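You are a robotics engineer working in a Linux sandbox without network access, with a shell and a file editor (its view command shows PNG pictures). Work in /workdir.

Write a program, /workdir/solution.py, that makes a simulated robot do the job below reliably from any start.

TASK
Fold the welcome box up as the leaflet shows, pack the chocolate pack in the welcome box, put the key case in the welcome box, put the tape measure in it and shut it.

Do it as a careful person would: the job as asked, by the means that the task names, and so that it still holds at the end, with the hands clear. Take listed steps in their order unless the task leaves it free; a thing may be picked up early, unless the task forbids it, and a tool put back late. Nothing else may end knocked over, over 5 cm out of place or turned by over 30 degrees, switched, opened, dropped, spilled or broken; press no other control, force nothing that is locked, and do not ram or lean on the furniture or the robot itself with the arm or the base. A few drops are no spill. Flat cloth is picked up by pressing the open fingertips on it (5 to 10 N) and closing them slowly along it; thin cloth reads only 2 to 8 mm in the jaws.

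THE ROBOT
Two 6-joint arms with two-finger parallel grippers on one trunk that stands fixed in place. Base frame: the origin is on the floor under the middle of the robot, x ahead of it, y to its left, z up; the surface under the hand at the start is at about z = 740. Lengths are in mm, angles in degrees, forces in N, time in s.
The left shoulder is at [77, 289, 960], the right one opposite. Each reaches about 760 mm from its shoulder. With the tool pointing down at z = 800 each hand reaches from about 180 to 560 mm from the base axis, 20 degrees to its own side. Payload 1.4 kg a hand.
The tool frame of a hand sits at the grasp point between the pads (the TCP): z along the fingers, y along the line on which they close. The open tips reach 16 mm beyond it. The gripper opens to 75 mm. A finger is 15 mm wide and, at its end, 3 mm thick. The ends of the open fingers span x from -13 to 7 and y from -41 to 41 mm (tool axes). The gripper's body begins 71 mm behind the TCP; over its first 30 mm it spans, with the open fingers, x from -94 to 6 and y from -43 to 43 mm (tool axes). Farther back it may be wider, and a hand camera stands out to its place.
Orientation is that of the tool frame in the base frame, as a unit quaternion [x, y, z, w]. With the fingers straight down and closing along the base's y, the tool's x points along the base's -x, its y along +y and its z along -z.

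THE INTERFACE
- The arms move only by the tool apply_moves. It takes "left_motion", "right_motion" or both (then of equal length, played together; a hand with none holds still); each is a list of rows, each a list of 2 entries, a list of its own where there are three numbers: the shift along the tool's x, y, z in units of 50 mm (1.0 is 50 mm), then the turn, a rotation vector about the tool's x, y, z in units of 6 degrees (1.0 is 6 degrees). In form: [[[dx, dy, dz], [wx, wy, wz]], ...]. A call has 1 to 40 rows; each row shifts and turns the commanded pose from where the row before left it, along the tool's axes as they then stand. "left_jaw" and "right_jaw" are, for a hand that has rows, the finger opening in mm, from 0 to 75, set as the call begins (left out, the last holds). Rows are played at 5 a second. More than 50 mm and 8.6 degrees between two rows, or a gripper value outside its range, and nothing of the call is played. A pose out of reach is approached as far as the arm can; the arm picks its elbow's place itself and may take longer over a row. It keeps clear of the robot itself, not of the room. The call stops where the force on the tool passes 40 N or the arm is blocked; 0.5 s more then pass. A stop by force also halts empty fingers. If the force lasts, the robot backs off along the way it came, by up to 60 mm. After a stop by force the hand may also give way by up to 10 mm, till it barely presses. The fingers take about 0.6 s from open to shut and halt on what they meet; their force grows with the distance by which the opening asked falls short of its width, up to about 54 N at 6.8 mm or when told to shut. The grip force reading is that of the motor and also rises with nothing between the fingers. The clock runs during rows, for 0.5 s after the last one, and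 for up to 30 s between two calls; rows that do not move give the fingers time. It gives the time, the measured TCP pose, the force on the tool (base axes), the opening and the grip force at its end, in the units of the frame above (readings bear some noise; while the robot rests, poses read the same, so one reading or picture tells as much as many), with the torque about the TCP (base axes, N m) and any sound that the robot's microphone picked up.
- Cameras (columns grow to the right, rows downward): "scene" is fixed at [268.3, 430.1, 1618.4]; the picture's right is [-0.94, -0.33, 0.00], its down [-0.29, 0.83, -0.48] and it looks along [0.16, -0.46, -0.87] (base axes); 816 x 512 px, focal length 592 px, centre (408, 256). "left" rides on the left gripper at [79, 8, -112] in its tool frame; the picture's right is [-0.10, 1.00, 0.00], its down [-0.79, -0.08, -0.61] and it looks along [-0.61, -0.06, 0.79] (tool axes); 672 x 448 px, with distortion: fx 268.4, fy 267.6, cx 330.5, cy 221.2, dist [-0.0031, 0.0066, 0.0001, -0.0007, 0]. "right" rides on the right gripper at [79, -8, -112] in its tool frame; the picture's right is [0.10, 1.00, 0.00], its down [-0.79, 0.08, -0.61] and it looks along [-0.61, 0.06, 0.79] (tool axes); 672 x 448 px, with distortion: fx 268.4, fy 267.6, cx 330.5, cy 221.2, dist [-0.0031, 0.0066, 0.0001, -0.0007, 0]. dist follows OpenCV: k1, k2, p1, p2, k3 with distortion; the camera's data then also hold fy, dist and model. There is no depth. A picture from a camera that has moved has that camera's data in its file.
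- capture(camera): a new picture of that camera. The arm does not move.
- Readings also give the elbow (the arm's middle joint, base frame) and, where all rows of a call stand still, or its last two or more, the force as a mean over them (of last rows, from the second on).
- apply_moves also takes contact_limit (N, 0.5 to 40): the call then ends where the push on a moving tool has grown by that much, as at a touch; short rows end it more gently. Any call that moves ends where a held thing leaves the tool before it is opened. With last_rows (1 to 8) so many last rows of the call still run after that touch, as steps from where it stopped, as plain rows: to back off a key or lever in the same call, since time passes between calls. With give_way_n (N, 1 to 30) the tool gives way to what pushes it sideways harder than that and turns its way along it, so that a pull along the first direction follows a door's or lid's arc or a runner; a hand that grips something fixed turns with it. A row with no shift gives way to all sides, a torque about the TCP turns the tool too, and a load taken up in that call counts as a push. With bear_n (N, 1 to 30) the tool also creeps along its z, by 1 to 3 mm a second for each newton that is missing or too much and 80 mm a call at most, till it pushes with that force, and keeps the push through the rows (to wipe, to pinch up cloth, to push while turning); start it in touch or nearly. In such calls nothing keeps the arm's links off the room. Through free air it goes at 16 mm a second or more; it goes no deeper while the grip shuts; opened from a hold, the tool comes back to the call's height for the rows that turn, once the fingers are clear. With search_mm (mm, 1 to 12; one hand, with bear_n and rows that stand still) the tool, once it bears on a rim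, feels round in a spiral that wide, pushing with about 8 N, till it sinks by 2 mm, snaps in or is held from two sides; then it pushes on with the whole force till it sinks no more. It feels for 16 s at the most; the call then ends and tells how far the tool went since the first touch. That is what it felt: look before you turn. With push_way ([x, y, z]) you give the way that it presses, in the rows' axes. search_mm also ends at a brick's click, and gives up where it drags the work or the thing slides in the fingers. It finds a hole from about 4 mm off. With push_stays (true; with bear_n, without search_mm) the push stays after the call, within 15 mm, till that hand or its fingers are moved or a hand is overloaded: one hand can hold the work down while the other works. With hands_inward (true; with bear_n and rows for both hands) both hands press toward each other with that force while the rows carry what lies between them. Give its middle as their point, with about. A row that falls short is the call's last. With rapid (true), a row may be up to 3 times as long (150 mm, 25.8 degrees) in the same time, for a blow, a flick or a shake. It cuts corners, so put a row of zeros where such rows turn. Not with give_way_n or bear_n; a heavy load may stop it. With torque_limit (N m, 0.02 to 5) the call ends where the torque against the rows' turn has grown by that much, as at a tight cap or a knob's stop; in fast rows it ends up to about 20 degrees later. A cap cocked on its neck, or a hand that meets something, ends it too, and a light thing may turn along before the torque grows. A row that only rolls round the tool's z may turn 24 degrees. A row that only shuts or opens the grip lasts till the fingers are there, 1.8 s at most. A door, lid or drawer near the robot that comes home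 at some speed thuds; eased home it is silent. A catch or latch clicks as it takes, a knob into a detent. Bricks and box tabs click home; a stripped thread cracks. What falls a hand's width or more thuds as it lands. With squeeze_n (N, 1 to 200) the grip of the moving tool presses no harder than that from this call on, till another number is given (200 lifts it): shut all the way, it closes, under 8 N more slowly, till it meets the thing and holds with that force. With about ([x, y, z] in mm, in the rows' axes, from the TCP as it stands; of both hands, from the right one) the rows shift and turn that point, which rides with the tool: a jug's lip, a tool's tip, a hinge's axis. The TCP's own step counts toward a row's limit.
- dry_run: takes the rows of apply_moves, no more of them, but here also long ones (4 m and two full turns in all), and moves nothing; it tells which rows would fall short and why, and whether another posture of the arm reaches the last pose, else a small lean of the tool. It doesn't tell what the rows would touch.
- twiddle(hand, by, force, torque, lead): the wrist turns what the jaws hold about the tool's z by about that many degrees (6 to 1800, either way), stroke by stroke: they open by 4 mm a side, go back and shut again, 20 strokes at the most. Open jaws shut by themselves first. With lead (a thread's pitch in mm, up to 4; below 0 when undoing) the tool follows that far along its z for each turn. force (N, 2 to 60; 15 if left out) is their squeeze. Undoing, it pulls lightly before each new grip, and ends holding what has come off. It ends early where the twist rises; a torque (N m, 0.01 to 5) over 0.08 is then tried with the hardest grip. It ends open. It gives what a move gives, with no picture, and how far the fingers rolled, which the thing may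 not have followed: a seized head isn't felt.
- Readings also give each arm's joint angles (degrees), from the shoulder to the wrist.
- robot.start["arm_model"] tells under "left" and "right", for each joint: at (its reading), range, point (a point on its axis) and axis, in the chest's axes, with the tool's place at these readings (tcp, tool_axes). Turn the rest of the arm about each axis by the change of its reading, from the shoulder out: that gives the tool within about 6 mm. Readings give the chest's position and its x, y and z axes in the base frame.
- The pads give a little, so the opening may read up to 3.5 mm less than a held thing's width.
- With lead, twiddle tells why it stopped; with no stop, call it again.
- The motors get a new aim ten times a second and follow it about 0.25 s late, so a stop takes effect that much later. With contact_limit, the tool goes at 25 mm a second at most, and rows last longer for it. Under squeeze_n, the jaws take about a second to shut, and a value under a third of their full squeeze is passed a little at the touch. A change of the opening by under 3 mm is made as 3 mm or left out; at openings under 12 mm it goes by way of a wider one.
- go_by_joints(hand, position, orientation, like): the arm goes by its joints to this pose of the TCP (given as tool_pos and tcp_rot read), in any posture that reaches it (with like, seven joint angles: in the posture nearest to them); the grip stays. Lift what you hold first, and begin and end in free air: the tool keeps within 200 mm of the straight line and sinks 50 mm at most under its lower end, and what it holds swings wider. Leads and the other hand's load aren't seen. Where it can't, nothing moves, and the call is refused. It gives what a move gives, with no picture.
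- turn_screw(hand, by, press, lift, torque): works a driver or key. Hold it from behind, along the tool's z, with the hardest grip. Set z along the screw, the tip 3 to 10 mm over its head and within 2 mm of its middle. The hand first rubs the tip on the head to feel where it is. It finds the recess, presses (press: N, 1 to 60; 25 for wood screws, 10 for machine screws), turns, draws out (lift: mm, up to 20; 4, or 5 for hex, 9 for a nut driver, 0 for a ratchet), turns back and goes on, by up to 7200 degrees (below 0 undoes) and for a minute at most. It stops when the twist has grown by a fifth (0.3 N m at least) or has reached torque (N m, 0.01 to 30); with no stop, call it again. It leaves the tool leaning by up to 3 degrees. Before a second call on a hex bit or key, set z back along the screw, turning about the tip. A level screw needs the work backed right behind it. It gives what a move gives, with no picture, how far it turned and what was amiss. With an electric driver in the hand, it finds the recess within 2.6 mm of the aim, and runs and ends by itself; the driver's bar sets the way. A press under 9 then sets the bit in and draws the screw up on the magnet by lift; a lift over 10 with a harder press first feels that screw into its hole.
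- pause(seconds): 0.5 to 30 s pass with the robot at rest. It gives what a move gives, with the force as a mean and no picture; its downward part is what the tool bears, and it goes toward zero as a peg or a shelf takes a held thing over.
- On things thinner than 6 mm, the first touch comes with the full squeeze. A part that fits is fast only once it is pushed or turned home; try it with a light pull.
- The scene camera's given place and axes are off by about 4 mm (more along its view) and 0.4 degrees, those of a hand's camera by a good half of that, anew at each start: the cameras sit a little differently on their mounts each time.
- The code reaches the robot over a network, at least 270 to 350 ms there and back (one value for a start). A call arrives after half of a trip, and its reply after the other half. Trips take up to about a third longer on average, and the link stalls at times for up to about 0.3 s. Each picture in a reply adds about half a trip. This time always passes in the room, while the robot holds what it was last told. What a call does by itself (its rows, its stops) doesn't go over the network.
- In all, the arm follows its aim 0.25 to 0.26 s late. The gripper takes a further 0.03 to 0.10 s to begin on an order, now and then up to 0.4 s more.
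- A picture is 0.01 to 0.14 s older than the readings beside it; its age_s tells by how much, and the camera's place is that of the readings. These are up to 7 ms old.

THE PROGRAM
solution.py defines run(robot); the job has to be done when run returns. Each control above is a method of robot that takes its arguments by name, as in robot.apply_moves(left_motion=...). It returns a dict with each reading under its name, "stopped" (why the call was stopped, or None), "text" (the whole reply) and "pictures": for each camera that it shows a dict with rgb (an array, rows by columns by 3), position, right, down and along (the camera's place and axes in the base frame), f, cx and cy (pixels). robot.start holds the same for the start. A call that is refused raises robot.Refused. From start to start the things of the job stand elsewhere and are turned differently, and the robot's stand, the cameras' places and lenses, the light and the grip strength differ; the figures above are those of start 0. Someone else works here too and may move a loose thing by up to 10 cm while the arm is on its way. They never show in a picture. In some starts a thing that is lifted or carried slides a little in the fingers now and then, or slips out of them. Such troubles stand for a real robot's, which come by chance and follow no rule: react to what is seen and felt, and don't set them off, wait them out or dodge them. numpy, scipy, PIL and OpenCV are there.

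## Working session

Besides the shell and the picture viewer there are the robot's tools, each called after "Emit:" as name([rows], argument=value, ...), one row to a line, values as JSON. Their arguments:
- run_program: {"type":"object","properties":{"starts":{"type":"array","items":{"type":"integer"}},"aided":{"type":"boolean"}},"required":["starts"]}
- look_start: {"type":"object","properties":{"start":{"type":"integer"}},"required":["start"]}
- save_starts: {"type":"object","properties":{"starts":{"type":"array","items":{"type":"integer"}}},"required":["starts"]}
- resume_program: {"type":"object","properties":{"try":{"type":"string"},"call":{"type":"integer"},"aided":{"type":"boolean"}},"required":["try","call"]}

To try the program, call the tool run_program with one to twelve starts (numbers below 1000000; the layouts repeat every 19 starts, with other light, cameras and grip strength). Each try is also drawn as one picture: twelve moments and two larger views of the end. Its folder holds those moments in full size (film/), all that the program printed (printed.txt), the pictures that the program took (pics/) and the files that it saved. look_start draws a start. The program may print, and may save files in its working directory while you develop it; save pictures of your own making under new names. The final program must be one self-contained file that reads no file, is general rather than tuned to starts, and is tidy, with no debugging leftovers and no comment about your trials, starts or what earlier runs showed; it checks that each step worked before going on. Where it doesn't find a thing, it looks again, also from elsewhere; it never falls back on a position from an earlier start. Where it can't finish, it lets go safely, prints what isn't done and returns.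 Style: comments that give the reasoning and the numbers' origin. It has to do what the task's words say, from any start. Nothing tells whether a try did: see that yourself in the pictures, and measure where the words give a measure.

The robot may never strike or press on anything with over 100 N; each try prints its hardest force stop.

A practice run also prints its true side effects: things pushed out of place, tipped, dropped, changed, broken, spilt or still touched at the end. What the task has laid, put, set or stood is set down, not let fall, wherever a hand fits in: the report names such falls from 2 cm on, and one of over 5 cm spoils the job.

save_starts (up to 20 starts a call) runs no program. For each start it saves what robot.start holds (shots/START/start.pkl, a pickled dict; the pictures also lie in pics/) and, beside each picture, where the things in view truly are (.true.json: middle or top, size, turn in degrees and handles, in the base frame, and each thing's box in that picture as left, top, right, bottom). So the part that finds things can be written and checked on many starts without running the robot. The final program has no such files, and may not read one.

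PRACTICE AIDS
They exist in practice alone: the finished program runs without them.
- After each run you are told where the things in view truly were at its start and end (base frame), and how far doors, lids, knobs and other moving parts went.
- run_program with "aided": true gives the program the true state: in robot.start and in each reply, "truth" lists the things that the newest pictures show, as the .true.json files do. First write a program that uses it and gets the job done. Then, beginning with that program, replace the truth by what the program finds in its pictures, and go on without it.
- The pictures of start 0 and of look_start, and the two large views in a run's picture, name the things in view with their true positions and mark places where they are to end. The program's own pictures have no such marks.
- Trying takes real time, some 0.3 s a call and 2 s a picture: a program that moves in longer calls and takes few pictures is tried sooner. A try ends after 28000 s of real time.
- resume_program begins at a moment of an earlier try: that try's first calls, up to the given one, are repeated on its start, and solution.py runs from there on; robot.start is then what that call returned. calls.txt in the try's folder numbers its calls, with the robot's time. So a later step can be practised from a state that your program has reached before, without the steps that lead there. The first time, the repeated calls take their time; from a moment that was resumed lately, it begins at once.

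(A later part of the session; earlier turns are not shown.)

```bash
cd /workdir; cat dev/p/48_things.py dev/p/60_survey.py dev/p/70_slide.py dev/stub.py dev/dbg.py dev/build.sh dev/lg.sh
```

```text
# ---------------------------------------------------------------- seeing the things to be packed

# Length, width and the squeeze that holds each without harm (N), in the order in which they are packed.
ITEMS = {"chocolate pack": (110, 50, 8), "key case": (95, 48, 14), "tape measure": (52, 52, 14)}
THICKNESS = 16.0
# Red, brown and yellow as hues (degrees) in a picture balanced so that the table is grey. Glare leaves a hue as it is.
HUES = {"chocolate pack": (-22, 13), "key case": (15, 54), "tape measure": (58, 100)}


def item_corners(name, place, heights=(0,)):
    length, width = ITEMS[name][:2]
    outline = np.array([[1, 1], [-1, 1], [-1, -1], [1, -1]]) * [length / 2, width / 2]
    if length == width:     # the tape measure's corners are round
        outline = np.array([corner * cut for corner in outline for cut in ((1, 0.68), (0.68, 1))])
    return carry(box_at(place), [[x, y, z] for z in heights for x, y in outline])


def item_evidence(picture, camera, name):
    """1 where a pixel has the thing's colour, -1 where it is bare table, 0 where it is dark or blue and could hide it."""
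    ground = picture.from_above(camera, picture.rgb, TABLE, np.arange(280, 680, 6.0), np.arange(-600, 600, 6.0)).reshape(-1, 3)
    ground = ground[(ground[:, 0] > ground[:, 2] + 8) & (ground[:, 0] > 70)]
    table = np.median(ground, 0) if len(ground) > 20 else np.array([165.0, 150, 125])
    r, g, b = np.moveaxis(picture.rgb / table, 2, 0)
    hue, chroma = np.degrees(np.arctan2(g - b, r - g)), np.hypot(r - g, g - b) / (r + 0.15)
    low, high = HUES[name]
    return np.where((hue > low) & (hue < high) & (chroma > 0.125), 1.0, -1.0 * ((r > 0.45) & (picture.blue < 0.1))).astype(np.float32)


def silhouette(picture, camera, corners, shape, corner=(0, 0), scale=1):
    """The convex outline of some points as a mask that begins at the pixel `corner`."""
    mask = np.zeros(shape, np.uint8)
    pixels = (picture.pixels(carry(inv(camera), corners)) - corner + 0.5) * scale - 0.5
    cv2.fillConvexPoly(mask, cv2.convexHull(np.clip(8 * pixels, -1e5, 1e5).astype(np.int32)), 1, shift=3)
    return mask > 0


def locate_item(picture, camera, name):
    """A thing's place on the table and how well its outline fits there (1 at best), or None and 0."""
    evidence = item_evidence(picture, camera, name)
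    count, labels, stats, middles = cv2.connectedComponentsWithStats(cv2.morphologyEx((evidence > 0).astype(np.uint8), cv2.MORPH_OPEN, np.ones((3, 3))))
    best = (None, 0.0)
    for blob in range(1, count):
        ray = camera[:3, :3] @ picture.rays(middles[blob])
        middle = camera[:3, 3] + ray * (TABLE + THICKNESS / 2 - camera[2, 3]) / min(ray[2], -0.05)
        if not (150 < middle[0] < 850 and abs(middle[1]) < 750):
            continue
        pixels = picture.pixels(carry(inv(camera), item_corners(name, [*middle[:2], 0], (0, THICKNESS))))
        area = cv2.contourArea(cv2.convexHull(pixels.astype(np.float32)))
        if not 0.3 * area < stats[blob, cv2.CC_STAT_AREA] < 2.2 * area:
            continue
        # Work on a window round the blob, enlarged so that small outlines are drawn finely enough.
        half, scale = int(np.ptp(pixels, axis=0).max()) + 4, int(np.clip(np.sqrt(9000 / area), 1, 4))
        corner = np.round(middles[blob]).astype(int) - half
        window = np.pad(evidence, half + 1)[corner[1] + half + 1:, corner[0] + half + 1:][:2 * half, :2 * half]
        window = cv2.resize(window, None, fx=scale, fy=scale)

        def outline(place):
            return silhouette(picture, camera, item_corners(name, place, (0, THICKNESS)), window.shape, corner, scale)

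        def worth(place):
            # Print on the thing looks like table, so table counts against it only half.
            inside = window[outline(place)]
            return inside.clip(0).sum() + 0.5 * inside.clip(None, 0).sum()

        place = max((np.array([*middle[:2], yaw]) for yaw in range(0, 180, 15)), key=worth)
        for step in (8, 8, 8, 4, 4, 4, 2, 2, 1, 1, 0.5):
            place = max([place] + [place + sign * step * e for e in np.eye(3) for sign in (1, -1)], key=worth)
        mask = outline(place)
        rim = (cv2.dilate(mask.astype(np.uint8), np.ones((2 * int(half * scale / 8) + 1,) * 2)) > 0) & ~mask
        fit = (window[mask].clip(0).sum() - window[rim].clip(0).sum()) / max(mask.sum(), 1)
        if fit > best[1]:
            best = (place, fit)
    return best


# ---------------------------------------------------------------- finding the blank and calibrating on it

PARK = {h: tip_at([270, 400 * SIDE[h], 930], attitude(-20 * SIDE[h])) for h in HANDS}


def view_of(target, rotation, height):
    """The tool pose from which the hand's camera sees `target` above the fingers, the tips `height` over the table."""
    line = rotation @ unit([-0.33, 0, 0.95])
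    lens = rotation @ (np.array([79.0, 0, -112]) - TIP)
    rise = TABLE + height + lens[2] - target[2]
    return tip_at(np.asarray(target) + line * rise / line[2] - lens, rotation)


def locate_blank(rig):
    """Find the flat blank with the hands parked; should the scene camera not show it, by a hand's camera."""
    for name in ("scene", *HANDS):
        stops = dict(PARK)
        if name in HANDS:
            stops[name] = rig.eased(name, view_of([440, 0, TABLE], attitude(-45 * SIDE[name], 10), 260))
        rig.travel(stops)
        view = rig.view(name)
        place, worth = find_blank(view.picture, view.camera)
        log('blank', place, worth)  # dev
        rig.belief.box_seen(place, np.diag([30.0, 30, 10]) ** 2)
        if worth > 0.4 and rig.sight_blank(view.picture):
            return
    raise GiveUp("finding the flat box")


def calibrate(rig, hand):
    """Picture the blank from postures like those of the work, to learn this arm's hidden errors."""
    side, sighted = SIDE[hand], 0
    # The point looked at in the box's frame, the tips' height, and the hand's yaw, pitch and roll.
    views = [((30, 20), 170, -45, 0, 0), ((20, 60), 110, -10, 0, -30), ((0, 60), 90, -95, 5, 0), ((-40, -40), 80, -60, 10, 25),
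             ((60, -60), 90, -40, 25, -20), ((80, 80), 70, -20, 25, 0), ((-30, 130), 60, -70, -10, -15), ((0, 130), 70, 15, 5, -40)]
    for number, ((u, v), height, yaw, pitch, roll) in enumerate(views * 2):
        if number >= len(views) and sighted >= 6:
            break
        target = carry(rig.belief.box(), [u, side * v, 0])
        poses = (view_of(target, attitude(side * yaw, pitch + extra, side * roll), height) for extra in (0, 10, 20, 30))
        T = next((T for T in poses if rig.reach(hand, [between(rig.goal[hand], T, t) for t in (0.3, 0.6, 1)]) > 5), None)
        if T is None:
            continue
        # The open fingers show how the camera sits on its mount; shut, they hide less.
        mounted = rig.camera[hand] is not CAMERA_MOUNT[hand]
        rig.move({hand: T}, 160, jaws={hand: 0 if mounted else 75}, wait=2)
        picture = rig.look(hand)
        shift = None if mounted else fit_fingers(picture)
        if shift is not None:
            log(hand, 'camera shift', shift)  # dev
            rig.camera[hand] = pose(shift) @ CAMERA_MOUNT[hand]
        if rig.sight_blank(picture):
            sighted += 1
        else:
            locate_blank(rig)       # someone may have moved it
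    rig.move({hand: PARK[hand]}, 180)
    if sighted < 4:
        raise GiveUp(f"calibrating the {hand} arm")


def survey(rig):
    locate_blank(rig)
    for hand in HANDS:
        calibrate(rig, hand)


# ---------------------------------------------------------------- sliding the blank about

def resting(point, rotation, opening=0.0):
    """The tool pose whose lowest fingertip corner is at the height of `point`, the tips' middle right above it."""
    T = tip_at(point, rotation)
    T[2, 3] += 5.5 * abs(rotation[2, 0]) + (3 + opening / 2) * abs(rotation[2, 1])
    return T


def needed_pitch(hand, point):
    """Straight down, a hand reaches 480 mm from its shoulder; leaning gains 4 mm a degree. This keeps 50 mm in hand."""
    return max(0.0, (np.hypot(point[0] - 60, point[1] - 300 * SIDE[hand]) - 430) / 4)


def swing_places(start, goal):
    """The blank's way from one place to another. It turns before it goes farther out, to keep its lid off the leaflet."""
    return [start + [t * t, t, t] * (goal - start) for t in np.linspace(0, 1, 13)]


def swing_blank(rig, goal):
    """Turn and shift the flat blank between two fingertips that stand in opposite corners of its outline."""
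    start = place_of(rig.belief.box())
    way = np.sign(goal[2])
    near = "left" if way > 0 else "right"

    def through(*stations):
        paths = {hand: [] for hand in HANDS}
        for place, inward, height in stations:
            for hand in HANDS:
                corner = np.array([way * (65.0 - 0.4 * inward), 159.0 - inward, 0]) * SIDE[hand]
                point = carry(box_at(place), corner + [0, 0, height])
                paths[hand].append(resting(point, attitude(-60 * way if hand == near else 0, needed_pitch(hand, point))))
        return paths

    rig.travel(through((start, -14, 50)), jaws=dict.fromkeys(HANDS, 0))
    rig.move(through((start, -14, 8)))
    rig.settle(*HANDS)
    # The card is 2.7 mm thick, so the tips must stay right on the table: 3 N hold them there.
    rig.move(through((start, -14, 0), (start, 8, 0)), 40, push=dict.fromkeys(HANDS, [-3 * UP] * 2))
    state(rig, 'in')  # dev
    rig.move(through(*[(place, 8, 0) for place in swing_places(start, goal)[1:]]), 90)
    line = rig.tip("left") - rig.tip("right")
    place = np.r_[(rig.tip("left") + rig.tip("right"))[:2] / 2,
                  np.degrees(np.arctan2(line[1], line[0]) - np.arctan2(159, way * 65))]
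    rig.belief.box_moved(4, 2, place)
    state(rig, 'there')  # dev
    rig.move(through((place, -10, 2), (place, -10, 70)), 100, push=dict.fromkeys(HANDS, np.zeros((2, 3))))


def shift_box(rig, goal):
    """Slide the box toward `goal` by its front wall, as far as a wrist can turn in one go."""
    start, front = place_of(rig.belief.box()), rig.angles["front"]

    def grip(hand, yaw, share, rise=0.0):
        # The fingers lie along the wall, 18 mm below its top and beside the notch in its middle.
        B = box_at(start + share * (goal - start))
        point = [-HALF_DEPTH - (50 + rise) * cosd(front), 30 * SIDE[hand], (50 + rise) * sind(front)]
        return B @ tip_at(point, turn([0, front - 90, 0]) @ attitude(yaw, 12 * (yaw * SIDE[hand] < 0)))

    def span(hand, yaw):
        rooms = [rig.posture(hand, grip(hand, yaw, share, rise))[1] for share in np.linspace(0, 1, 11) for rise in (0, 45)]
        return np.sum(np.minimum.accumulate(rooms)[1::2] > 6) - 1

    hands = HANDS if abs(start[2]) < 25 else ["left" if start[2] < 0 else "right"]
    hand, yaw = max([(h, y * SIDE[h]) for h in hands for y in (-90, 90)], key=lambda choice: span(*choice))
    share = span(hand, yaw) / 10
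    if share <= 0:
        raise Snag("the front wall is out of reach")
    rig.travel({hand: [grip(hand, yaw, 0, 60)]}, jaws={hand: 44})
    rig.move({hand: grip(hand, yaw, 0)}, 100)
    rig.move({}, jaws={hand: 0}, wait=3)
    state(rig, 'pinch %.1f' % rig.width(hand), [hand])  # dev
    if rig.width(hand) < 1:
        raise Snag("the fingers missed the front wall")
    rig.move({hand: [grip(hand, yaw, t * share) for t in np.linspace(0, 1, 7)[1:]]}, 120)
    rig.belief.box_moved(5, 4, start + share * (goal - start))
    rig.move({}, jaws={hand: 30}, wait=2)
    rig.move({hand: rig.eased(hand, grip(hand, yaw, share, 60))})

_NAMES = {'front wall': 'front', 'back wall': 'back', 'lid': 'lid', 'tuck flap': 'tuck'}
for _s in HANDS:
    for _a, _b in (('front ear', 'front ear'), ('back ear', 'back ear'), ('outer wall', 'outer'), ('wall top', 'top'), ('inner wall', 'inner'), ('lid wing', 'wing')): _NAMES[_s + ' ' + _a] = _s + ' ' + _b
def known(rig, name): return rig.robot.known.get(name)
def true_place(rig):
    b = known(rig, 'welcome box'); return np.array([*b['centre'][:2], (b['yaw'] + 90 + 180) % 360 - 180])
def gauge(rig):
    if rig.robot.known: rig.gauge = rig.belief.box() @ inv(box_at(true_place(rig))); log('gauge', place_of(rig.belief.box()) - true_place(rig))
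def dump(rig, kind, views, **more):
    d = dict(kind=kind, n=rig.robot.n, gauge=getattr(rig, 'gauge', None), known=dict(rig.robot.known), fresh=dict(rig.robot.fresh), angles=dict(rig.angles), place=place_of(rig.belief.box()),
             seen=dict(rig.seen), clicks=dict(rig.clicks), cov=rig.belief.cov[-3:, -3:].copy(), camera=dict(rig.camera), widths={h: rig.width(h) for h in HANDS}, tools={h: rig.where(h) for h in HANDS}, packed=list(rig.packed),
             pictures=[(v.picture.name, {**{k: x for k, x in v.picture.raw.items() if k != 'rgb'}, 'png': cv2.imencode('.png', v.picture.raw['rgb'])[1]}, v.camera) for v in views], **more)
    pickle.dump(d, open('d%03d_%s.pkl' % (rig.robot.n, kind), 'wb'))
_init = Picture.__init__
def _keep(self, name, data):
    _init(self, name, data); self.raw = data
Picture.__init__ = _keep
def inspected(rig, fit, views):
    dump(rig, 'box', views); a = fit.angles(fit.state); s = '#%d seen %dv q%.2f%s' % (rig.robot.n, len(views), fit.share, '' if fit.sound else '?')
    if rig.robot.known:
        p = fit.state[:3] - place_of(rig.gauge @ box_at(true_place(rig))); p[2] = (p[2] + 90) % 180 - 90
        e = {_ABB[k]: a[v] - known(rig, 'welcome box ' + k)['now'] for k, v in _NAMES.items() if rig.robot.fresh.get('welcome box ' + k, -99) >= rig.robot.n - 2 * len(views) - 1}
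        log(s, 'err', vec(p, 1), ' '.join('%s%+d' % (k, round(x)) for k, x in e.items() if abs(x) > 3), '|', truth(rig))
    else: log(s, vec(fit.state[:3]), ' '.join('%s=%d' % (_ABB[k], round(a[v])) for k, v in _NAMES.items() if abs(a[v]) > 2))
def noted(rig, view, name, place, fit, least):
    t = known(rig, name); e = ''
    if place is None or fit < 0.45: return
    if t and hasattr(rig, 'gauge'):
        e = place - place_of(rig.gauge @ box_at([*t['centre'][:2], t['yaw']])); m = 90 if name[0] == 't' else 180; e[2] = (e[2] + m / 2) % m - m / 2
    if least != 0.75 or len(e) and fit >= least and abs(e).max() > 8: log('   #%d %s %s fit %.2f at %s err %s' % (rig.robot.n, view.picture.name, name, fit, vec(place), vec(e)))
def mark(rig, what):
    checkpoint(rig, '%03d' % rig.robot.n)
def run(robot):
    rig = restore(robot) if 'CKPT' in globals() else Rig(Counting(robot))
    try: job(rig)
    except (GiveUp, Snag) as e: log('GAVE UP', repr(e)); print('gave up', e)
    except Exception: log(traceback.format_exc()); raise
    log('end', truth(rig), 't', rig.reply['time_s'])
def peek(rig, kind): dump(rig, kind, [rig.view('right'), rig.view('left'), rig.view('scene')])


import pickle, base64, time, traceback
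np.set_printoptions(precision=1, suppress=True, linewidth=200)
_LOG = open('log.txt', 'w')
def log(*a):
    print(*a, file=_LOG); _LOG.flush()
class Counting:
    def __init__(s, robot, n=0):
        s._r, s.n, s.start, s.Refused, s.truth, s.calls = robot, n, robot.start, robot.Refused, robot.start.get('truth'), []
        s.known = {t['name']: t for t in s.truth or []}; s.fresh = dict.fromkeys(s.known, n)
    def __getattr__(s, name):
        f = getattr(s._r, name)
        def call(**kw):
            s.n += 1
            r = f(**kw)
            s.truth = r.get('truth') or s.truth
            for t in r.get('truth') or []: s.known[t['name']] = t; s.fresh[t['name']] = s.n
            if r.get('stopped'): log('   #%d STOPPED' % s.n, r['stopped'], r['left_force'], r['right_force'])
            ex = [l for l in r['text'].split('\n') if not l.startswith(('time_s', 'left_', 'right_', 'left joints', 'right joints', 'chest', 'taken', 'truth', 'stopped', 'stops so far'))]
            if ex and name != 'capture': log('   #%d' % s.n, ex)
            return r
        return call
_ABB = {'front wall': 'F', 'back wall': 'B', 'lid': 'lid', 'tuck flap': 'tuck'}
for _s in ('left', 'right'):
    for _a, _b in (('front ear', 'fe'), ('back ear', 'be'), ('outer wall', 'o'), ('wall top', 't'), ('inner wall', 'i'), ('lid wing', 'w')): _ABB[_s + ' ' + _a] = _s[0].upper() + _b
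def truth(rig):
    tr = rig.robot.truth or []
    d = {_ABB[t['name'][12:]]: round(t['now']) for t in tr if 'now' in t}
    b = [t for t in tr if t['name'] == 'welcome box']
    return ' '.join('%s=%d' % (k, d[k]) for k in _ABB.values() if k in d and d[k] != 0) + (' box %d,%d,%d y%d t%d' % (*b[0]['centre'], b[0]['yaw'] + 90, b[0].get('tilt', 0)) if b else '')
def vec(v, n=0): return '(' + ','.join('%.*f' % (n, x) for x in v).replace('-0,', '0,') + ')'
def state(rig, label='', hands=HANDS):
    B = inv(rig.belief.box()); s = ''
    for h in hands:
        w = carry(B @ rig.where(h), TIP); g = carry(B @ rig.goal[h], TIP)
        s += ' %s %s d%s F%s' % (h[0].upper(), vec(w), vec(w - g), vec(B[:3, :3] @ rig.load(h), 1))
    if rig.holder: s += ' H%s' % vec(rig.force(rig.holder))
    log('#%d %s%s | %s' % (rig.robot.n, label, s, truth(rig)))
def snap(rig, label, *cams):
    for c in cams or ('scene',):
        r = rig.robot.capture(camera=c)['pictures'][c]
        cv2.imwrite('s%03d_%s_%s.png' % (rig.robot.n, label, c[0]), r['rgb'][..., ::-1])
    state(rig, label)
def checkpoint(rig, name, extra=None):
    d = {k: v for k, v in rig.__dict__.items() if k not in ('robot', 'reply', 'arms', 'belief', 'room')}
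    if hasattr(rig, 'room'): d['_room'] = {k: v for k, v in rig.room.__dict__.items() if k != 'rig'}
    d['reply'] = {k: v for k, v in rig.reply.items() if k not in ('pictures', 'truth')}
    pickle.dump(dict(d=d, arms={h: a.__dict__ for h, a in rig.arms.items()}, belief=rig.belief.__dict__, n=rig.robot.n, extra=extra, known=rig.robot.known), open('ck_%s.pkl' % name, 'wb'))
def restore(robot):
    c = min((pickle.loads(base64.b64decode(k)) for k in CKPT), key=lambda c: abs(c['d']['reply']['time_s'] - robot.start['time_s']) + abs(np.array(c['d']['reply']['left_tool_pos']) - robot.start['left_tool_pos']).sum()); rig = Rig.__new__(Rig); rig.__dict__.update(c['d'])
    rig.robot = Counting(robot, c['n']); rig.arms = {}
    rig.robot.known = {**c.get('known', {}), **rig.robot.known}; rig.robot.fresh = {**dict.fromkeys(rig.robot.known, 0), **rig.robot.fresh}
    for h, a in c['arms'].items():
        rig.arms[h] = Arm.__new__(Arm); rig.arms[h].__dict__.update(a)
    rig.belief = Belief(); rig.belief.__dict__.update(c['belief']); rig.extra = c['extra']
    if not isinstance(rig.clicks, dict):
        rig.clicks = rig.__dict__.pop('locked'); rig.rolling = 'left'; rig.__dict__.setdefault('seen', dict(rig.angles))
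        x, _, yaw = rig.begun; ahead = max(400.0, x - 45)
        rig._room = dict(nearest=max(300.0, x - 70), turned=np.array([ahead, 0, 90 if yaw > 0 else -90]), home=np.array([ahead + 5, 0, 0]))
    if hasattr(rig, '_room'): rig.room = Workspace.__new__(Workspace); rig.room.__dict__.update(rig._room, rig=rig)
    rig.__dict__.setdefault('bearing', dict.fromkeys(HANDS, TIP)); rig.room.__dict__.setdefault('failed', {n: [] for n in ITEMS})
    for a in rig.arms.values(): a.limits[2, 0] = 36
    if not hasattr(rig, 'push'): rig.push = {h: np.zeros(3) for h in HANDS}
    return rig
def true_angles(rig):
    return {t['name'][12:].replace(' wall', '').replace(' flap', '').replace('wall top', 'top').replace('lid wing', 'wing'): t['now'] for t in rig.robot.truth if 'now' in t}
def true_box(rig):
    b = [t for t in rig.robot.truth if t['name'] == 'welcome box'][0]
    return pose([*b['centre'][:2], TABLE], turn([0, 0, b['yaw'] + 90]))
#!/bin/bash
# build.sh experiment.py [checkpoint.pkl ...]
cd /workdir
cat dev/p/*.py dev/dbg.py $1 > solution.py; shift
if [ -n "$1" ]; then echo "CKPT = []" >> solution.py; for c in "$@"; do echo "CKPT.append('$(base64 -w0 $c)')" >> solution.py; done; fi
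python3 -m py_compile solution.py
#!/bin/bash
# lg.sh run-prefix [pattern] : short log
cd /workdir; for d in runs/$1*; do echo "== $d"; grep -v "^sight\|camera shift" $d/log.txt | grep "${2:-.}" | sed -E 's/ (L|R)(fe|be)=(8[3-9]|9[0-9])//g; s/ t0$//; s/ Lo=90 Lt=(89|9[01]) Li=(8[89]|9[01])/ L#/; s/ Ro=90 Rt=(89|9[01]) Ri=(8[89]|9[01])/ R#/; s/,74[12] / /; s/; the commanded pose is now the measured one//; s/ \(the readings are from after the stop\)//; s/STOPPED stopped in/STOP/' | cut -c1-${3:-160}; done
```

```bash
cd /workdir; ls runs | tail -20; dev/lg.sh 080_start7 | awk '/folding the tuck flap/{f=1} f' | head -50; dev/lg.sh 080_start16 | awk '/folding the tuck flap/{f=1} f' | head -30; dev/lg.sh 080_start6 | awk '/folding the tuck flap/{f=1} f' | head -30
```

```text
067_start0
068_start0
069_start0
070_start0
071_start0
072_start0
073_start0
074_start0
075_start0
076_start0
077_start1
077_start11
077_start16
077_start4
078_start4
079_start16
080_start16
080_start4
080_start6
080_start7
>> folding the tuck flap
#470 pinch 2.2 2.6 L (51,62,214) d(-1,2,-2) F(-0.1,-0.0,0.6) R (-60,-51,48) d(0,1,-4) F(-0.5,-1.6,2.3) | F=90 B=91 lid=2 Lw=95 R# Rw=95 box 422,1 y0
#471 creased L (72,62,185) d(-2,2,3) F(3.8,-1.9,-1.1) R (-58,-51,48) d(1,1,-4) F(-0.7,-1.5,1.9) | F=90 lid=-13 tuck=93 Lt=90 Lw=95 R# Rw=95 box 424,1 y-1
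#478 seen 2v q0.96 err (-0.1,-1.1,-0.0) tuck-8 | tuck=54 L# Lw=95 R# Rw=95 box 424,1 y0
>> shutting the lid
#480 in L (-10,13,128) d(13,-2,6) F(1.4,1.1,-1.1) | F=90 B=91 lid=43 tuck=90 L# Lw=95 Rw=95 box 437,-1 y0
#481 104 L (-22,15,118) d(3,0,3) F(1.2,0.1,-3.3) | F=90 B=91 lid=52 tuck=91 L# Lw=95 Rw=95 box 436,0 y0
#482 117 L (-25,18,110) d(-4,2,-3) F(2.6,-0.9,-5.4) | F=90 B=91 lid=60 tuck=93 L# Lw=95 Rw=95 box 436,1 y0
#483 lid 56 L (-28,18,103) d(-4,3,-4) F(2.3,0.2,-3.6) | F=90 B=91 lid=64 tuck=91 L# Lw=95 Rw=95 box 437,1 y0
#484 lid 60 L (-34,28,85) d(-7,13,-15) F(3.4,-2.1,-5.4) | F=90 B=91 lid=76 tuck=71 L# Lw=95 Rw=95 box 441,6 y-2
#485 lid 65 L (-35,27,80) d(-6,11,-13) F(3.7,-2.5,-3.8) | F=90 B=91 lid=78 tuck=71 L# Lw=95 Rw=95 box 442,6 y-2
#486 open L (-37,23,83) d(-3,8,-8) F(0.1,-1.0,-1.8) | F=90 B=91 lid=77 tuck=59 L# Lw=95 Rw=95 box 443,6 y-2
#487 open L (-42,20,92) d(2,4,-3) F(-0.3,-0.6,-2.0) | F=90 B=91 lid=74 tuck=56 L# Lw=95 Rt=90 Rw=95 box 443,5 y-2
flap [    0.  5197.  3381. -1874.] [12.  0. -3.]
SNAG the tuck flap stayed outside
#499 seen 4v q0.90? err (1.2,0.2,0.3) Lw+8 Rw+3 | lid=45 tuck=56 Lo=90 Lt=90 Lw=95 R# Rw=95 box 442,6 y-2
>> shutting the lid
#502 in L (-16,18,116) d(9,3,-1) F(1.1,0.3,-0.6) | F=90 B=91 lid=66 tuck=61 L# Lw=95 Rw=95 box 449,6 y-3
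#503 104 L (-34,23,99) d(-8,7,-13) F(1.6,-0.4,-1.4) | F=90 B=91 lid=72 tuck=60 L# Lw=95 Rw=95 box 453,6 y-4
#504 117 L (-37,24,93) d(-14,8,-17) F(1.9,-0.3,-1.4) | F=90 B=91 lid=76 tuck=60 L# Lw=95 Rw=95 box 454,6 y-4
#505 lid 57 L (-37,23,90) d(-12,7,-15) F(1.6,-0.0,-0.7) | F=90 B=91 lid=78 tuck=60 L# Lw=95 Rw=95 box 455,5 y-4
#506 lid 61 L (-37,24,86) d(-9,9,-13) F(3.5,-1.9,-3.8) | F=90 B=91 lid=80 tuck=61 L# Lw=95 Rw=95 box 456,5 y-4
#507 lid 65 L (-31,25,83) d(-2,9,-10) F(2.0,-0.9,-2.0) | F=90 B=91 lid=82 tuck=61 L# Lw=95 Rw=95 box 463,5 y-6
#508 open L (-38,21,82) d(-4,5,-9) F(-0.4,0.0,-0.5) | F=90 B=91 lid=78 tuck=56 L# Lw=95 Rw=95 box 463,5 y-6
#509 open L (-45,20,91) d(0,5,-4) F(-0.7,0.2,-0.9) | F=90 B=91 lid=76 tuck=56 L# Lw=95 Rw=95 box 463,5 y-6
flap [    0.  4459.  2085. -2229.] [12. -9. -6.]
SNAG the tuck flap stayed outside
#521 seen 4v q0.90 err (1.5,-0.6,0.5) Lw+10 | lid=49 tuck=56 Lo=90 Lt=90 Lw=95 R# Rw=95 box 463,5 y-6
>> shutting the lid
#524 in L (-16,18,117) d(9,3,-1) F(1.1,0.1,-1.1) | F=90 B=91 lid=65 tuck=63 L# Lw=95 Rw=95 box 473,3 y-8
#525 104 L (-34,23,99) d(-8,7,-12) F(0.9,0.2,-0.3) | F=90 B=91 lid=72 tuck=62 L# Lw=95 Rw=95 box 474,3 y-8
#526 117 L (-36,25,94) d(-14,9,-15) F(2.0,-1.0,-3.1) | F=90 B=91 lid=76 tuck=62 L# Lw=95 Rw=95 box 474,3 y-8
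#527 lid 57 L (-28,25,96) d(-3,9,-8) F(3.5,-2.3,-4.5) | F=90 B=91 lid=76 tuck=62 L# Lw=95 Rw=95 box 484,1 y-10
#528 lid 61 L (-30,24,91) d(-2,9,-8) F(2.1,-1.1,-2.4) | F=90 B=91 lid=79 tuck=62 L# Lw=95 Rw=95 box 484,1 y-10
#529 lid 65 L (-31,25,85) d(-2,9,-9) F(2.6,-1.4,-2.5) | F=90 B=91 lid=82 tuck=62 L# Lw=95 Rw=95 box 484,1 y-10
#530 open L (-39,19,84) d(-5,4,-8) F(-0.4,0.3,-0.7) | F=90 B=91 lid=77 tuck=56 L# Lw=95 Rw=95 box 484,1 y-10
#531 open L (-45,19,91) d(0,4,-5) F(-0.5,-0.0,-1.5) | F=90 B=91 lid=76 tuck=56 L# Lw=95 Rw=95 box 484,1 y-10
flap [    0.  3258.  3290. -2319.] [12. -6. -9.]
SNAG the tuck flap stayed outside
#543 seen 4v q0.86 err (1.0,0.1,0.7) Lw+13 Rw+3 | lid=49 tuck=56 Lt=90 Lw=95 R# Rw=95 box 484,1 y-10
>> shutting the lid
#546 in L (-16,17,118) d(8,2,1) F(1.5,0.3,-0.8) | F=90 B=91 lid=68 tuck=56 L# Lw=95 Rw=95 box 486,1 y-10
#547 104 L (-26,20,104) d(1,5,-7) F(0.4,0.2,-1.1) | F=90 B=91 lid=78 tuck=56 L# Lw=95 Rw=95 box 490,1 y-11
#548 117 L (-38,23,93) d(-15,7,-17) F(1.3,-0.9,-2.6) | F=90 B=91 lid=79 tuck=56 L# Lw=95 Rw=95 box 492,0 y-11
#549 lid 57 L (-40,22,88) d(-14,7,-16) F(1.2,-0.0,-0.4) | F=90 B=91 lid=82 tuck=56 L# Lw=95 Rw=95 box 492,0 y-11
#550 lid 61 L (-34,23,88) d(-7,8,-11) F(2.2,-0.9,-2.5) | F=90 B=91 lid=82 tuck=56 L# Lw=95 Rw=95 box 498,-2 y-12
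#551 lid 65 L (-32,23,85) d(-3,7,-9) F(2.3,-0.8,-2.0) | F=90 B=91 lid=84 tuck=56 L# Lw=95 Rw=95 box 501,-3 y-13
#552 open L (-41,20,82) d(-7,5,-10) F(-0.1,-0.2,-1.7) | F=90 B=91 lid=78 tuck=56 L# Lw=95 Rw=95 box 501,-3 y-13
#553 open L (-46,19,89) d(-1,3,-6) F(-0.8,0.4,-0.6) | F=90 B=91 lid=77 tuck=56 L# Lw=95 Rw=95 box 501,-3 y-13
flap [    0.  4565.  2959. -2660.] [12.   0.  -4.5]
>> folding the tuck flap
#462 pinch 2.1 2.5 L (52,61,215) d(0,1,-2) F(-0.3,-0.2,-0.6) R (-61,-53,50) d(-2,-1,-1) F(-0.1,0.3,-0.5) | F=90 B=91 lid=2 Lw=94 R# Rw=93 box 419,-2 y0
#463 creased L (72,61,185) d(-1,1,3) F(-1.1,0.5,0.2) R (-60,-53,50) d(-1,-1,-1) F(-0.1,0.5,-0.7) | F=90 lid=-14 tuck=94 Lt=90 Lw=94 R# Rw=93 box 420,-3 y0
#470 seen 2v q0.97 err (0.7,0.3,0.6) tuck-9 | tuck=55 L# Lw=94 R# Rw=93 box 420,-3 y0
>> shutting the lid
#472 in L (-11,15,126) d(11,0,3) F(1.5,0.2,-3.3) | F=90 B=91 lid=42 tuck=96 L# Lw=94 Rw=92 box 427,-4 y0
#473 104 L (-21,15,117) d(4,-1,1) F(0.4,1.1,-2.2) | F=90 B=91 lid=50 tuck=100 L# Lw=94 Rw=92 box 427,-4 y0
#474 117 L (-24,16,111) d(-3,0,-2) F(1.3,-0.0,-3.9) | F=90 B=91 lid=56 tuck=105 L# Lw=94 Rw=92 box 427,-4 y0
#475 lid 55 L (-26,16,110) d(-2,1,2) F(3.6,-2.8,-7.7) | F=90 B=91 lid=57 tuck=104 L# Lw=94 Rw=92 box 427,-4 y0
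#476 lid 60 L (-24,15,107) d(3,-1,7) F(6.5,-4.4,-12.3) | F=91 B=91 lid=57 tuck=106 L# Lw=94 Rw=92 box 430,-4 y-1
#477 lid 65 L (-32,23,82) d(-3,8,-11) F(1.1,0.4,-8.4) | F=91 B=91 lid=75 tuck=102 L# Lw=94 Rw=92 box 430,-1 y-1
#478 open L (-47,36,66) d(-13,20,-26) F(-0.4,-1.2,-2.8) | F=89 B=91 lid=88 tuck=92 L# Lw=94 Rw=92 box 426,4 y-1
#479 open L (-54,25,82) d(-9,10,-13) F(0.3,-0.5,-1.1) | F=89 B=91 lid=88 tuck=92 L# Lw=94 Rw=92 box 426,4 y-1
flap [    0. -4794. -6682. -6916.] [ 6.   3.  -1.5]
#482 down L (-56,27,78) d(-7,11,-3) F(0.8,-1.8,-4.0) | F=89 B=91 lid=91 tuck=88 Lo=90 Lt=90 Lw=94 R# Rw=92 box 426,4 y-1
#486 left L (-47,16,151) d(1,1,1) F(-0.5,-0.7,-1.7) | F=89 B=91 lid=92 tuck=88 Lo=90 Lt=90 Lw=94 R# Rw=92 box 426,4 y-1
#489 seen 2v q0.96 err (2.1,0.5,0.4)  | F=89 lid=92 L# Lw=94 R# Rw=92 box 426,4 y-1
end F=89 lid=92 L# Lw=94 R# Rw=92 box 426,4 y-1 t0 t 1081.2
>> folding the tuck flap
#479 pinch 2.0 2.4 L (51,62,213) d(-1,2,-3) F(-0.5,0.0,0.3) R (-61,-53,51) d(-1,-1,-1) F(0.1,0.7,-1.2) | F=90 B=91 lid=1 tuck=1 Lt=90 Lw=94 R# Rw=94 box 411,-2 
#480 creased L (73,63,184) d(0,3,2) F(-2.7,1.0,-0.2) R (-59,-53,51) d(0,-1,-1) F(-0.1,1.0,-1.6) | F=90 B=86 lid=-14 tuck=94 Lt=90 Lw=94 R# Rw=94 box 413,-2 y1
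#490 seen 4v q0.96 err (-0.7,0.3,-0.3)  | tuck=55 Lo=90 Lt=90 Lw=94 R# Rw=94 box 413,-2 y1
>> shutting the lid
#493 in L (-8,15,143) d(4,-1,1) F(1.5,0.0,-3.1) | F=90 B=91 lid=27 tuck=100 L# Lw=94 Rw=94 box 413,-2 y1
#494 104 L (-9,15,136) d(5,-1,6) F(1.0,-0.6,-5.5) | F=90 B=91 lid=32 tuck=110 L# Lw=94 Rw=94 box 413,-2 y1
#495 117 L (-12,16,129) d(0,0,2) F(1.7,-0.7,-6.4) | F=90 B=91 lid=38 tuck=120 L# Lw=94 Rw=94 box 412,-2 y1
#496 lid 48 L (-20,16,115) d(-1,1,-2) F(1.9,-0.1,-5.9) | F=90 B=91 lid=48 tuck=121 L# Lw=94 Rw=94 box 412,-2 y1
#497 lid 56 L (-27,16,101) d(-3,1,-4) F(1.1,0.9,-4.9) | F=90 B=91 lid=59 tuck=120 L# Lw=94 Rw=94 box 412,-2 y1
#498 lid 65 L (-32,17,88) d(-3,1,-5) F(1.6,-0.3,-4.9) | F=90 B=91 lid=67 tuck=119 L# Lw=94 Rw=94 box 412,-2 y1
#499 open L (-35,17,89) d(-1,1,-3) F(-0.5,0.7,-1.1) | F=90 B=91 lid=68 tuck=105 L# Lw=94 Rw=94 box 413,-1 y1
#500 open L (-39,18,95) d(6,2,-1) F(-1.8,1.2,-0.4) | F=90 B=91 lid=66 tuck=105 L# Lw=94 Rw=94 box 413,-1 y1
flap [    0. -3864. -6212. -7768.] [ 0.   3.  -1.5]
#503 down L (-40,19,77) d(8,3,-5) F(-1.6,0.7,-2.3) | F=89 B=91 lid=91 tuck=88 L# Lw=94 Rw=94 box 413,-1 y1
#507 left L (-47,15,152) d(1,0,2) F(0.1,-0.3,-0.4) | F=89 B=91 lid=91 tuck=88 L# Lw=94 Rt=90 box 413,-1 y1
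#513 seen 4v q0.93 err (0.9,1.0,0.0) lid-4 | lid=91 L# Lw=94 R# Rw=94 box 413,-1 y1
end L# Lw=94 R# Rw=94 box 413,-1 y1 t0 t 1139.2
```

```bash
cd /workdir; for r in 073 074 075 076 077_start1 077_start11; do dev/lg.sh $r | awk '/shutting the lid/{f=1} f' | head -8 | cut -c1-150; done; dev/lg.sh 080_start4 | awk '/packing the choc/{f=1} f' | head -60
```

```text
>> shutting the lid
#478 half L (-11,9,163) d(11,-1,9) F(1.0,-1.5,-5.3) | F=90 B=91 lid=26 tuck=92 L# Lw=85 Rt=91 Rw=84 box 427,-2 y-5
#480 100 L (-3,12,134) d(10,2,-1) F(1.6,0.4,-1.4) R (61,-10,58) d(-6,0,-0) F(-2.1,-0.1,0.5) | F=90 B=91 lid=20 tuck=115 Lt=90 Lw=84 R# Rw=83 box 423,-
#481 (46, 111) L (-2,11,134) d(6,1,5) F(0.8,0.8,-0.8) R (61,-10,57) d(-6,0,-1) F(-1.3,-0.1,0.7) | F=90 B=91 lid=19 tuck=115 Lt=90 Lw=83 R# Rw=83 box 4
#482 (48, 112) L (-5,8,134) d(11,-2,10) F(0.2,0.2,-2.3) R (60,-11,57) d(-7,-1,-1) F(-0.4,0.1,0.1) | F=90 B=91 lid=19 tuck=132 Lt=90 Lw=83 R# Rw=83 box
#483 (56, 111) L (-9,7,124) d(14,-3,14) F(-0.2,-0.9,-5.4) R (65,-9,58) d(-2,1,-0) F(-0.1,-0.1,-0.1) | F=90 B=91 lid=26 tuck=137 Lt=90 Lw=85 R# Rw=84 b
#484 (63, 111) L (-18,7,110) d(8,-3,11) F(-1.6,-0.2,-6.6) R (66,-10,58) d(-1,0,-0) F(0.1,-0.1,0.4) | F=90 B=91 lid=39 tuck=138 Lt=90 Li=89 Lw=88 Rt=91
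#485 (70, 109) L (-34,9,91) d(-4,-1,3) F(-1.1,0.1,-6.7) R (66,-10,58) d(-1,0,-0) F(0.1,-0.1,0.4) | F=90 B=91 lid=62 tuck=133 L# Lw=89 Rt=91 Rw=89 box 
>> shutting the lid
#478 in L (34,18,172) d(21,-9,21) F(1.4,-0.5,-7.0) | F=90 B=91 lid=28 tuck=56 L# Lw=86 Rt=91 Rw=85 box 427,-2 y-5
#479 113 L (12,30,140) d(1,4,-7) F(-0.6,0.2,-3.1) | F=90 B=91 lid=37 tuck=55 L# Lw=88 Rt=91 Rw=88 box 413,2 y0
#480 121 L (12,30,137) d(0,4,-6) F(-0.6,0.2,-1.4) | F=90 B=91 lid=37 tuck=55 L# Lw=88 Rt=91 Rw=88 box 413,2 y0
#481 lid 36 L (-1,28,131) d(3,2,-0) F(-0.6,-0.2,-2.6) | F=90 B=91 lid=48 tuck=55 L# Lw=88 Rt=91 Rw=88 box 413,2 y0
#482 lid 49 L (-17,28,114) d(-1,1,-1) F(0.9,-1.0,-3.9) | F=90 B=91 lid=65 tuck=55 L# Lw=89 Rt=91 Rw=89 box 413,2 y0
#483 lid 62 L (-27,27,94) d(-3,1,-4) F(-1.6,1.5,-0.9) | F=90 B=91 lid=83 tuck=55 L# Lw=89 Rt=91 Rw=89 box 413,2 y0
#484 open L (-35,30,91) d(-4,3,-7) F(-1.2,0.9,-0.5) | F=90 B=91 lid=84 tuck=54 L# Lw=89 Rt=91 Rw=89 box 412,3 y0
>> shutting the lid
#479 in L (-11,16,141) d(1,1,-1) F(1.9,-0.1,-2.8) | F=90 B=91 lid=29 tuck=99 L# Lw=94 Rt=91 Rw=94 box 427,4 y-3
#480 104 L (-13,16,133) d(1,0,2) F(1.7,-0.4,-4.5) | F=90 B=91 lid=35 tuck=108 L# Lw=94 Rt=91 Rw=94 box 427,4 y-3
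#481 118 L (-14,17,127) d(-2,1,-1) F(3.1,-1.2,-6.0) | F=90 B=91 lid=40 tuck=119 L# Lw=94 Rt=91 Rw=94 box 426,4 y-3
#482 lid 49 L (-22,18,113) d(-3,2,-3) F(3.1,-0.7,-5.8) | F=90 B=91 lid=49 tuck=121 L# Lw=94 Rt=91 Rw=94 box 427,4 y-3
#483 lid 57 L (-29,17,100) d(-4,2,-4) F(1.2,1.4,-3.0) | F=90 B=91 lid=59 tuck=120 L# Lw=94 Rt=91 Rw=94 box 427,4 y-3
#484 lid 66 L (-35,17,82) d(-6,2,-10) F(0.4,2.2,-3.0) | F=90 B=91 lid=72 tuck=118 L# Lw=94 Rt=91 Rw=94 box 427,4 y-3
#485 open L (-37,17,87) d(-3,2,-5) F(-2.7,2.8,1.7) | F=89 B=91 lid=69 tuck=104 L# Lw=94 Rt=91 Rw=94 box 427,5 y-4
>> shutting the lid
#452 in L (-13,17,125) d(10,1,5) F(2.7,-1.6,-5.3) | F=90 B=91 lid=42 tuck=96 L# Lw=94 Rt=91 Rw=95 box 425,0 y0
#453 104 L (-19,19,116) d(6,3,2) F(3.5,-3.2,-7.8) | F=90 B=91 lid=47 tuck=109 L# Lw=94 Rt=91 Rw=95 box 424,1 y0
#454 117 L (-21,20,110) d(1,4,-2) F(4.4,-3.9,-9.2) | F=90 B=91 lid=53 tuck=118 L# Lw=94 Rt=91 Rw=95 box 422,1 y1
#455 lid 56 L (-25,20,103) d(0,5,-3) F(5.3,-4.4,-10.2) | F=90 B=91 lid=58 tuck=117 L# Lw=94 Rt=91 Rw=95 box 422,1 y1
#456 lid 60 L (-28,21,96) d(-1,5,-4) F(3.1,-1.9,-6.3) | F=90 B=91 lid=63 tuck=117 L# Lw=94 Rt=91 Rw=95 box 422,2 y1
#457 lid 65 L (-30,21,89) d(-1,5,-4) F(1.5,-0.1,-3.8) | F=90 B=91 lid=68 tuck=117 L# Lw=94 Rt=91 Rw=95 box 422,2 y1
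#458 open L (-36,21,83) d(-3,6,-8) F(-1.0,0.5,-3.0) | F=89 B=91 lid=73 tuck=102 L# Lw=94 Rt=91 Rw=95 box 423,3 y0
>> shutting the lid
#462 in L (-9,17,142) d(1,2,-3) F(1.6,-0.3,-3.1) | F=89 B=91 lid=30 tuck=98 L# Lw=94 Rt=91 Rw=94 box 421,-3 y-3
#463 104 L (-10,17,136) d(3,1,4) F(2.4,-2.3,-7.4) | F=89 B=91 lid=33 tuck=107 L# Lw=94 Rt=91 Rw=94 box 421,-3 y-3
#464 117 L (-12,18,129) d(-2,3,-1) F(2.8,-2.0,-8.3) | F=89 B=91 lid=39 tuck=119 L# Lw=94 Rt=91 Rw=94 box 421,-3 y-3
#465 lid 47 L (-21,18,116) d(-3,3,-3) F(2.9,-0.6,-6.2) | F=89 B=91 lid=49 tuck=119 L# Lw=94 Rt=91 Rw=94 box 421,-3 y-3
#466 lid 56 L (-30,19,99) d(-5,3,-8) F(1.9,0.6,-4.8) | F=89 B=91 lid=61 tuck=117 L# Lw=94 Rt=91 Rw=94 box 421,-3 y-3
#467 lid 65 L (-34,19,84) d(-5,4,-10) F(0.7,1.6,-2.9) | F=89 B=91 lid=72 tuck=116 L# Lw=94 Rt=91 Rw=94 box 421,-3 y-3
#468 open L (-35,19,86) d(-1,3,-5) F(-1.1,0.7,-1.2) | F=88 B=91 lid=71 tuck=103 L# Lw=94 Rt=91 Rw=94 box 422,-2 y-3
>> packing the chocolate pack
   #323 right chocolate pack fit 0.97 at (318,-347,158) err (-1,0,0)
#327 grip 49.8 10.6 R (-104,-350,2) d(-3,1,-2) F(-0.4,-0.2,2.3) | tuck=-1 Lo=90 Lt=88 Li=91 Ro=90 Rt=92 Ri=88 Rw=10 box 409,12 y2
   #329 STOP row 30 (right hand): the held thing left the tool [0.1, -0.3, 1.0] [-2.7, -1.8, -0.2]
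SNAG stopped in row 30 (right hand): the held thing left the tool
#338 seen 2v q0.91 err (-0.4,-1.5,-0.1)  | Lo=90 Lt=88 Li=91 Ro=90 Rt=92 Ri=88 Rw=10 box 409,13 y2
inside chocolate pack [0.0, 0.13] {'name': 'chocolate pack', 'centre': [426.0, -129.0, 785.0], 'size': [110.0, 50.0, 16.0], 'yaw': -88.0, 'tilt': 45, 'foot_top_
   #339 right chocolate pack fit 0.75 at (440,-117,77) err (13,15,-14)
   #339 right tape measure fit 0.87 at (500,352,62) err (-1,-6,1)
>> packing the chocolate pack
   #341 right chocolate pack fit 0.81 at (428,-148,90) err (0,2,-1)
   #343 right chocolate pack fit 0.97 at (428,-150,90) err (0,0,-1)
#349 grip 0.0 15.4 R (10,-160,14) d(-3,-1,11) F(1.4,0.3,-3.0) | F=89 B=89 lid=-20 Lt=88 Li=91 R# Rw=7 box 418,16 y4
SNAG the fingers missed the chocolate pack
#356 seen 2v q0.92 err (-0.8,-0.7,-0.1)  | Lo=90 Lt=88 Li=91 R# Rw=7 box 418,16 y4
inside chocolate pack [0.0, 0.0] {'name': 'chocolate pack', 'centre': [434.0, -146.0, 748.0], 'size': [110.0, 50.0, 16.0], 'yaw': -86.0, 'tilt': 0, 'foot_top_z'
   #357 right chocolate pack fit 0.89 at (434,-151,92) err (-2,-1,-1)
   #357 right tape measure fit 0.89 at (501,351,64) err (0,-7,3)
>> packing the chocolate pack
   #360 right chocolate pack fit 0.87 at (435,-149,93) err (0,1,-0)
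   #360 right tape measure fit 0.50 at (351,-296,38) err (-150,-653,-23)
#366 grip 49.8 9.1 R (3,-162,1) d(-3,0,-2) F(-0.1,-0.1,0.2) | F=89 B=89 lid=-20 Lt=88 Li=91 R# Rw=7 box 418,16 y4
#372 down R (2,-1,2) d(-2,-1,-2) F(-0.2,-0.2,0.4) | F=90 lid=-17 tuck=2 Lo=90 Lt=88 Li=91 R# Rw=8 box 275,301,798 y-32 t76
#384 seen 7v q0.14? err (81.7,-96.9,-66.2) lid-5 Rw-19 | F=90 B=91 lid=-17 tuck=2 Lt=88 Li=91 Lw=2 R# Rw=8 box 275,301,798 y-32 t76
GAVE UP GiveUp('finding the box again')
end F=90 B=91 lid=-17 tuck=2 Lt=88 Li=91 Lw=2 R# Rw=8 box 275,301,798 y-32 t76 t 851.7
```

```bash
cd /workdir; for d in runs/07[6-9]* runs/080*; do echo "== $d"; grep -A6 "^>> \(packing\|moving\)" $d/log.txt | grep -B2 -A3 "left the tool\|slipped" | cut -c1-170; done; ls runs/080_start4 | head -30; sed -n 1,40p runs/080_start4/printed.txt
```

```text
== runs/076_start0
== runs/077_start1
== runs/077_start11
   #349 left key case fit 0.89 at (509,265,91) err (4,-3,-1)
#354 grip 47.6 16.6 L (103,258,2) d(-1,1,-2) F(-0.6,-0.1,1.2) | F=89 B=89 lid=-19 Lo=90 Lt=91 Li=88 Ro=90 Rt=91 Ri=88 Rw=10 box 418,5,741 y1 t0
   #356 STOPPED stopped in row 16 (left hand): the held thing left the tool; the commanded pose is now the measured one [-0.4, 0.0, 0.7] [0.2, 0.0, 0.3]
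--
>> packing the key case
   #373 left key case fit 0.89 at (411,174,92) err (2,-2,-2)
== runs/077_start16
== runs/077_start4
== runs/078_start4
== runs/079_start16
== runs/080_start16
== runs/080_start4
   #323 right chocolate pack fit 0.97 at (318,-347,158) err (-1,0,0)
#327 grip 49.8 10.6 R (-104,-350,2) d(-3,1,-2) F(-0.4,-0.2,2.3) | tuck=-1 Lfe=90 Lo=90 Lt=88 Li=91 Rfe=90 Rbe=90 Ro=90 Rt=92 Ri=88 Rw=10 box 409,12,741 y2 t0
   #329 STOPPED stopped in row 30 (right hand): the held thing left the tool; the commanded pose is now the measured one [0.1, -0.3, 1.0] [-2.7, -1.8, -0.2]
SNAG stopped in row 30 (right hand): the held thing left the tool; the commanded pose is now the measured one
#338 seen 2v q0.91 err (-0.4,-1.5,-0.1)  | Lfe=90 Lbe=90 Lo=90 Lt=88 Li=91 Rfe=90 Ro=90 Rt=92 Ri=88 Rw=10 box 409,13,741 y2 t0
inside chocolate pack [0.0, 0.13] {'name': 'chocolate pack', 'centre': [426.0, -129.0, 785.0], 'size': [110.0, 50.0, 16.0], 'yaw': -88.0, 'tilt': 45, 'foot_top_z': [740.0
--
== runs/080_start6
== runs/080_start7
   #42 right chocolate pack fit 0.99 at (340,-375,109) err (3,-1,-0)
#48 grip 50.0 8.7 R (29,-340,2) d(-1,1,-2) F(-0.3,-0.2,1.9) |  box 355,-33,741 y-5 t0
   #50 STOPPED stopped in row 11 (right hand): the held thing left the tool; the commanded pose is now the measured one [-0.6, -0.4, -0.7] [-0.3, -0.8, -0.8]
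SNAG stopped in row 11 (right hand): the held thing left the tool; the commanded pose is now the measured one
   #57 right key case fit 0.72 at (409,364,76) err (-1,-7,-5)
   #57 right tape measure fit 0.62 at (466,236,14) err (-5,-4,-2)
--
calls.txt
ck_042.pkl
ck_060.pkl
ck_071.pkl
ck_104.pkl
ck_126.pkl
ck_135.pkl
ck_144.pkl
ck_167.pkl
ck_190.pkl
ck_202.pkl
ck_258.pkl
ck_270.pkl
ck_321.pkl
ck_339.pkl
ck_357.pkl
d071_box.pkl
d104_box.pkl
d126_box.pkl
d135_box.pkl
d144_box.pkl
d166_box.pkl
d189_box.pkl
d202_box.pkl
d258_box.pkl
d270_box.pkl
d321_box.pkl
d338_box.pkl
d356_box.pkl
d384_box.pkl
packing the chocolate pack: stopped in row 30 (right hand): the held thing left the tool; the commanded pose is now the measured one; looking again
packing the chocolate pack: the fingers missed the chocolate pack; looking again
gave up finding the box again
```

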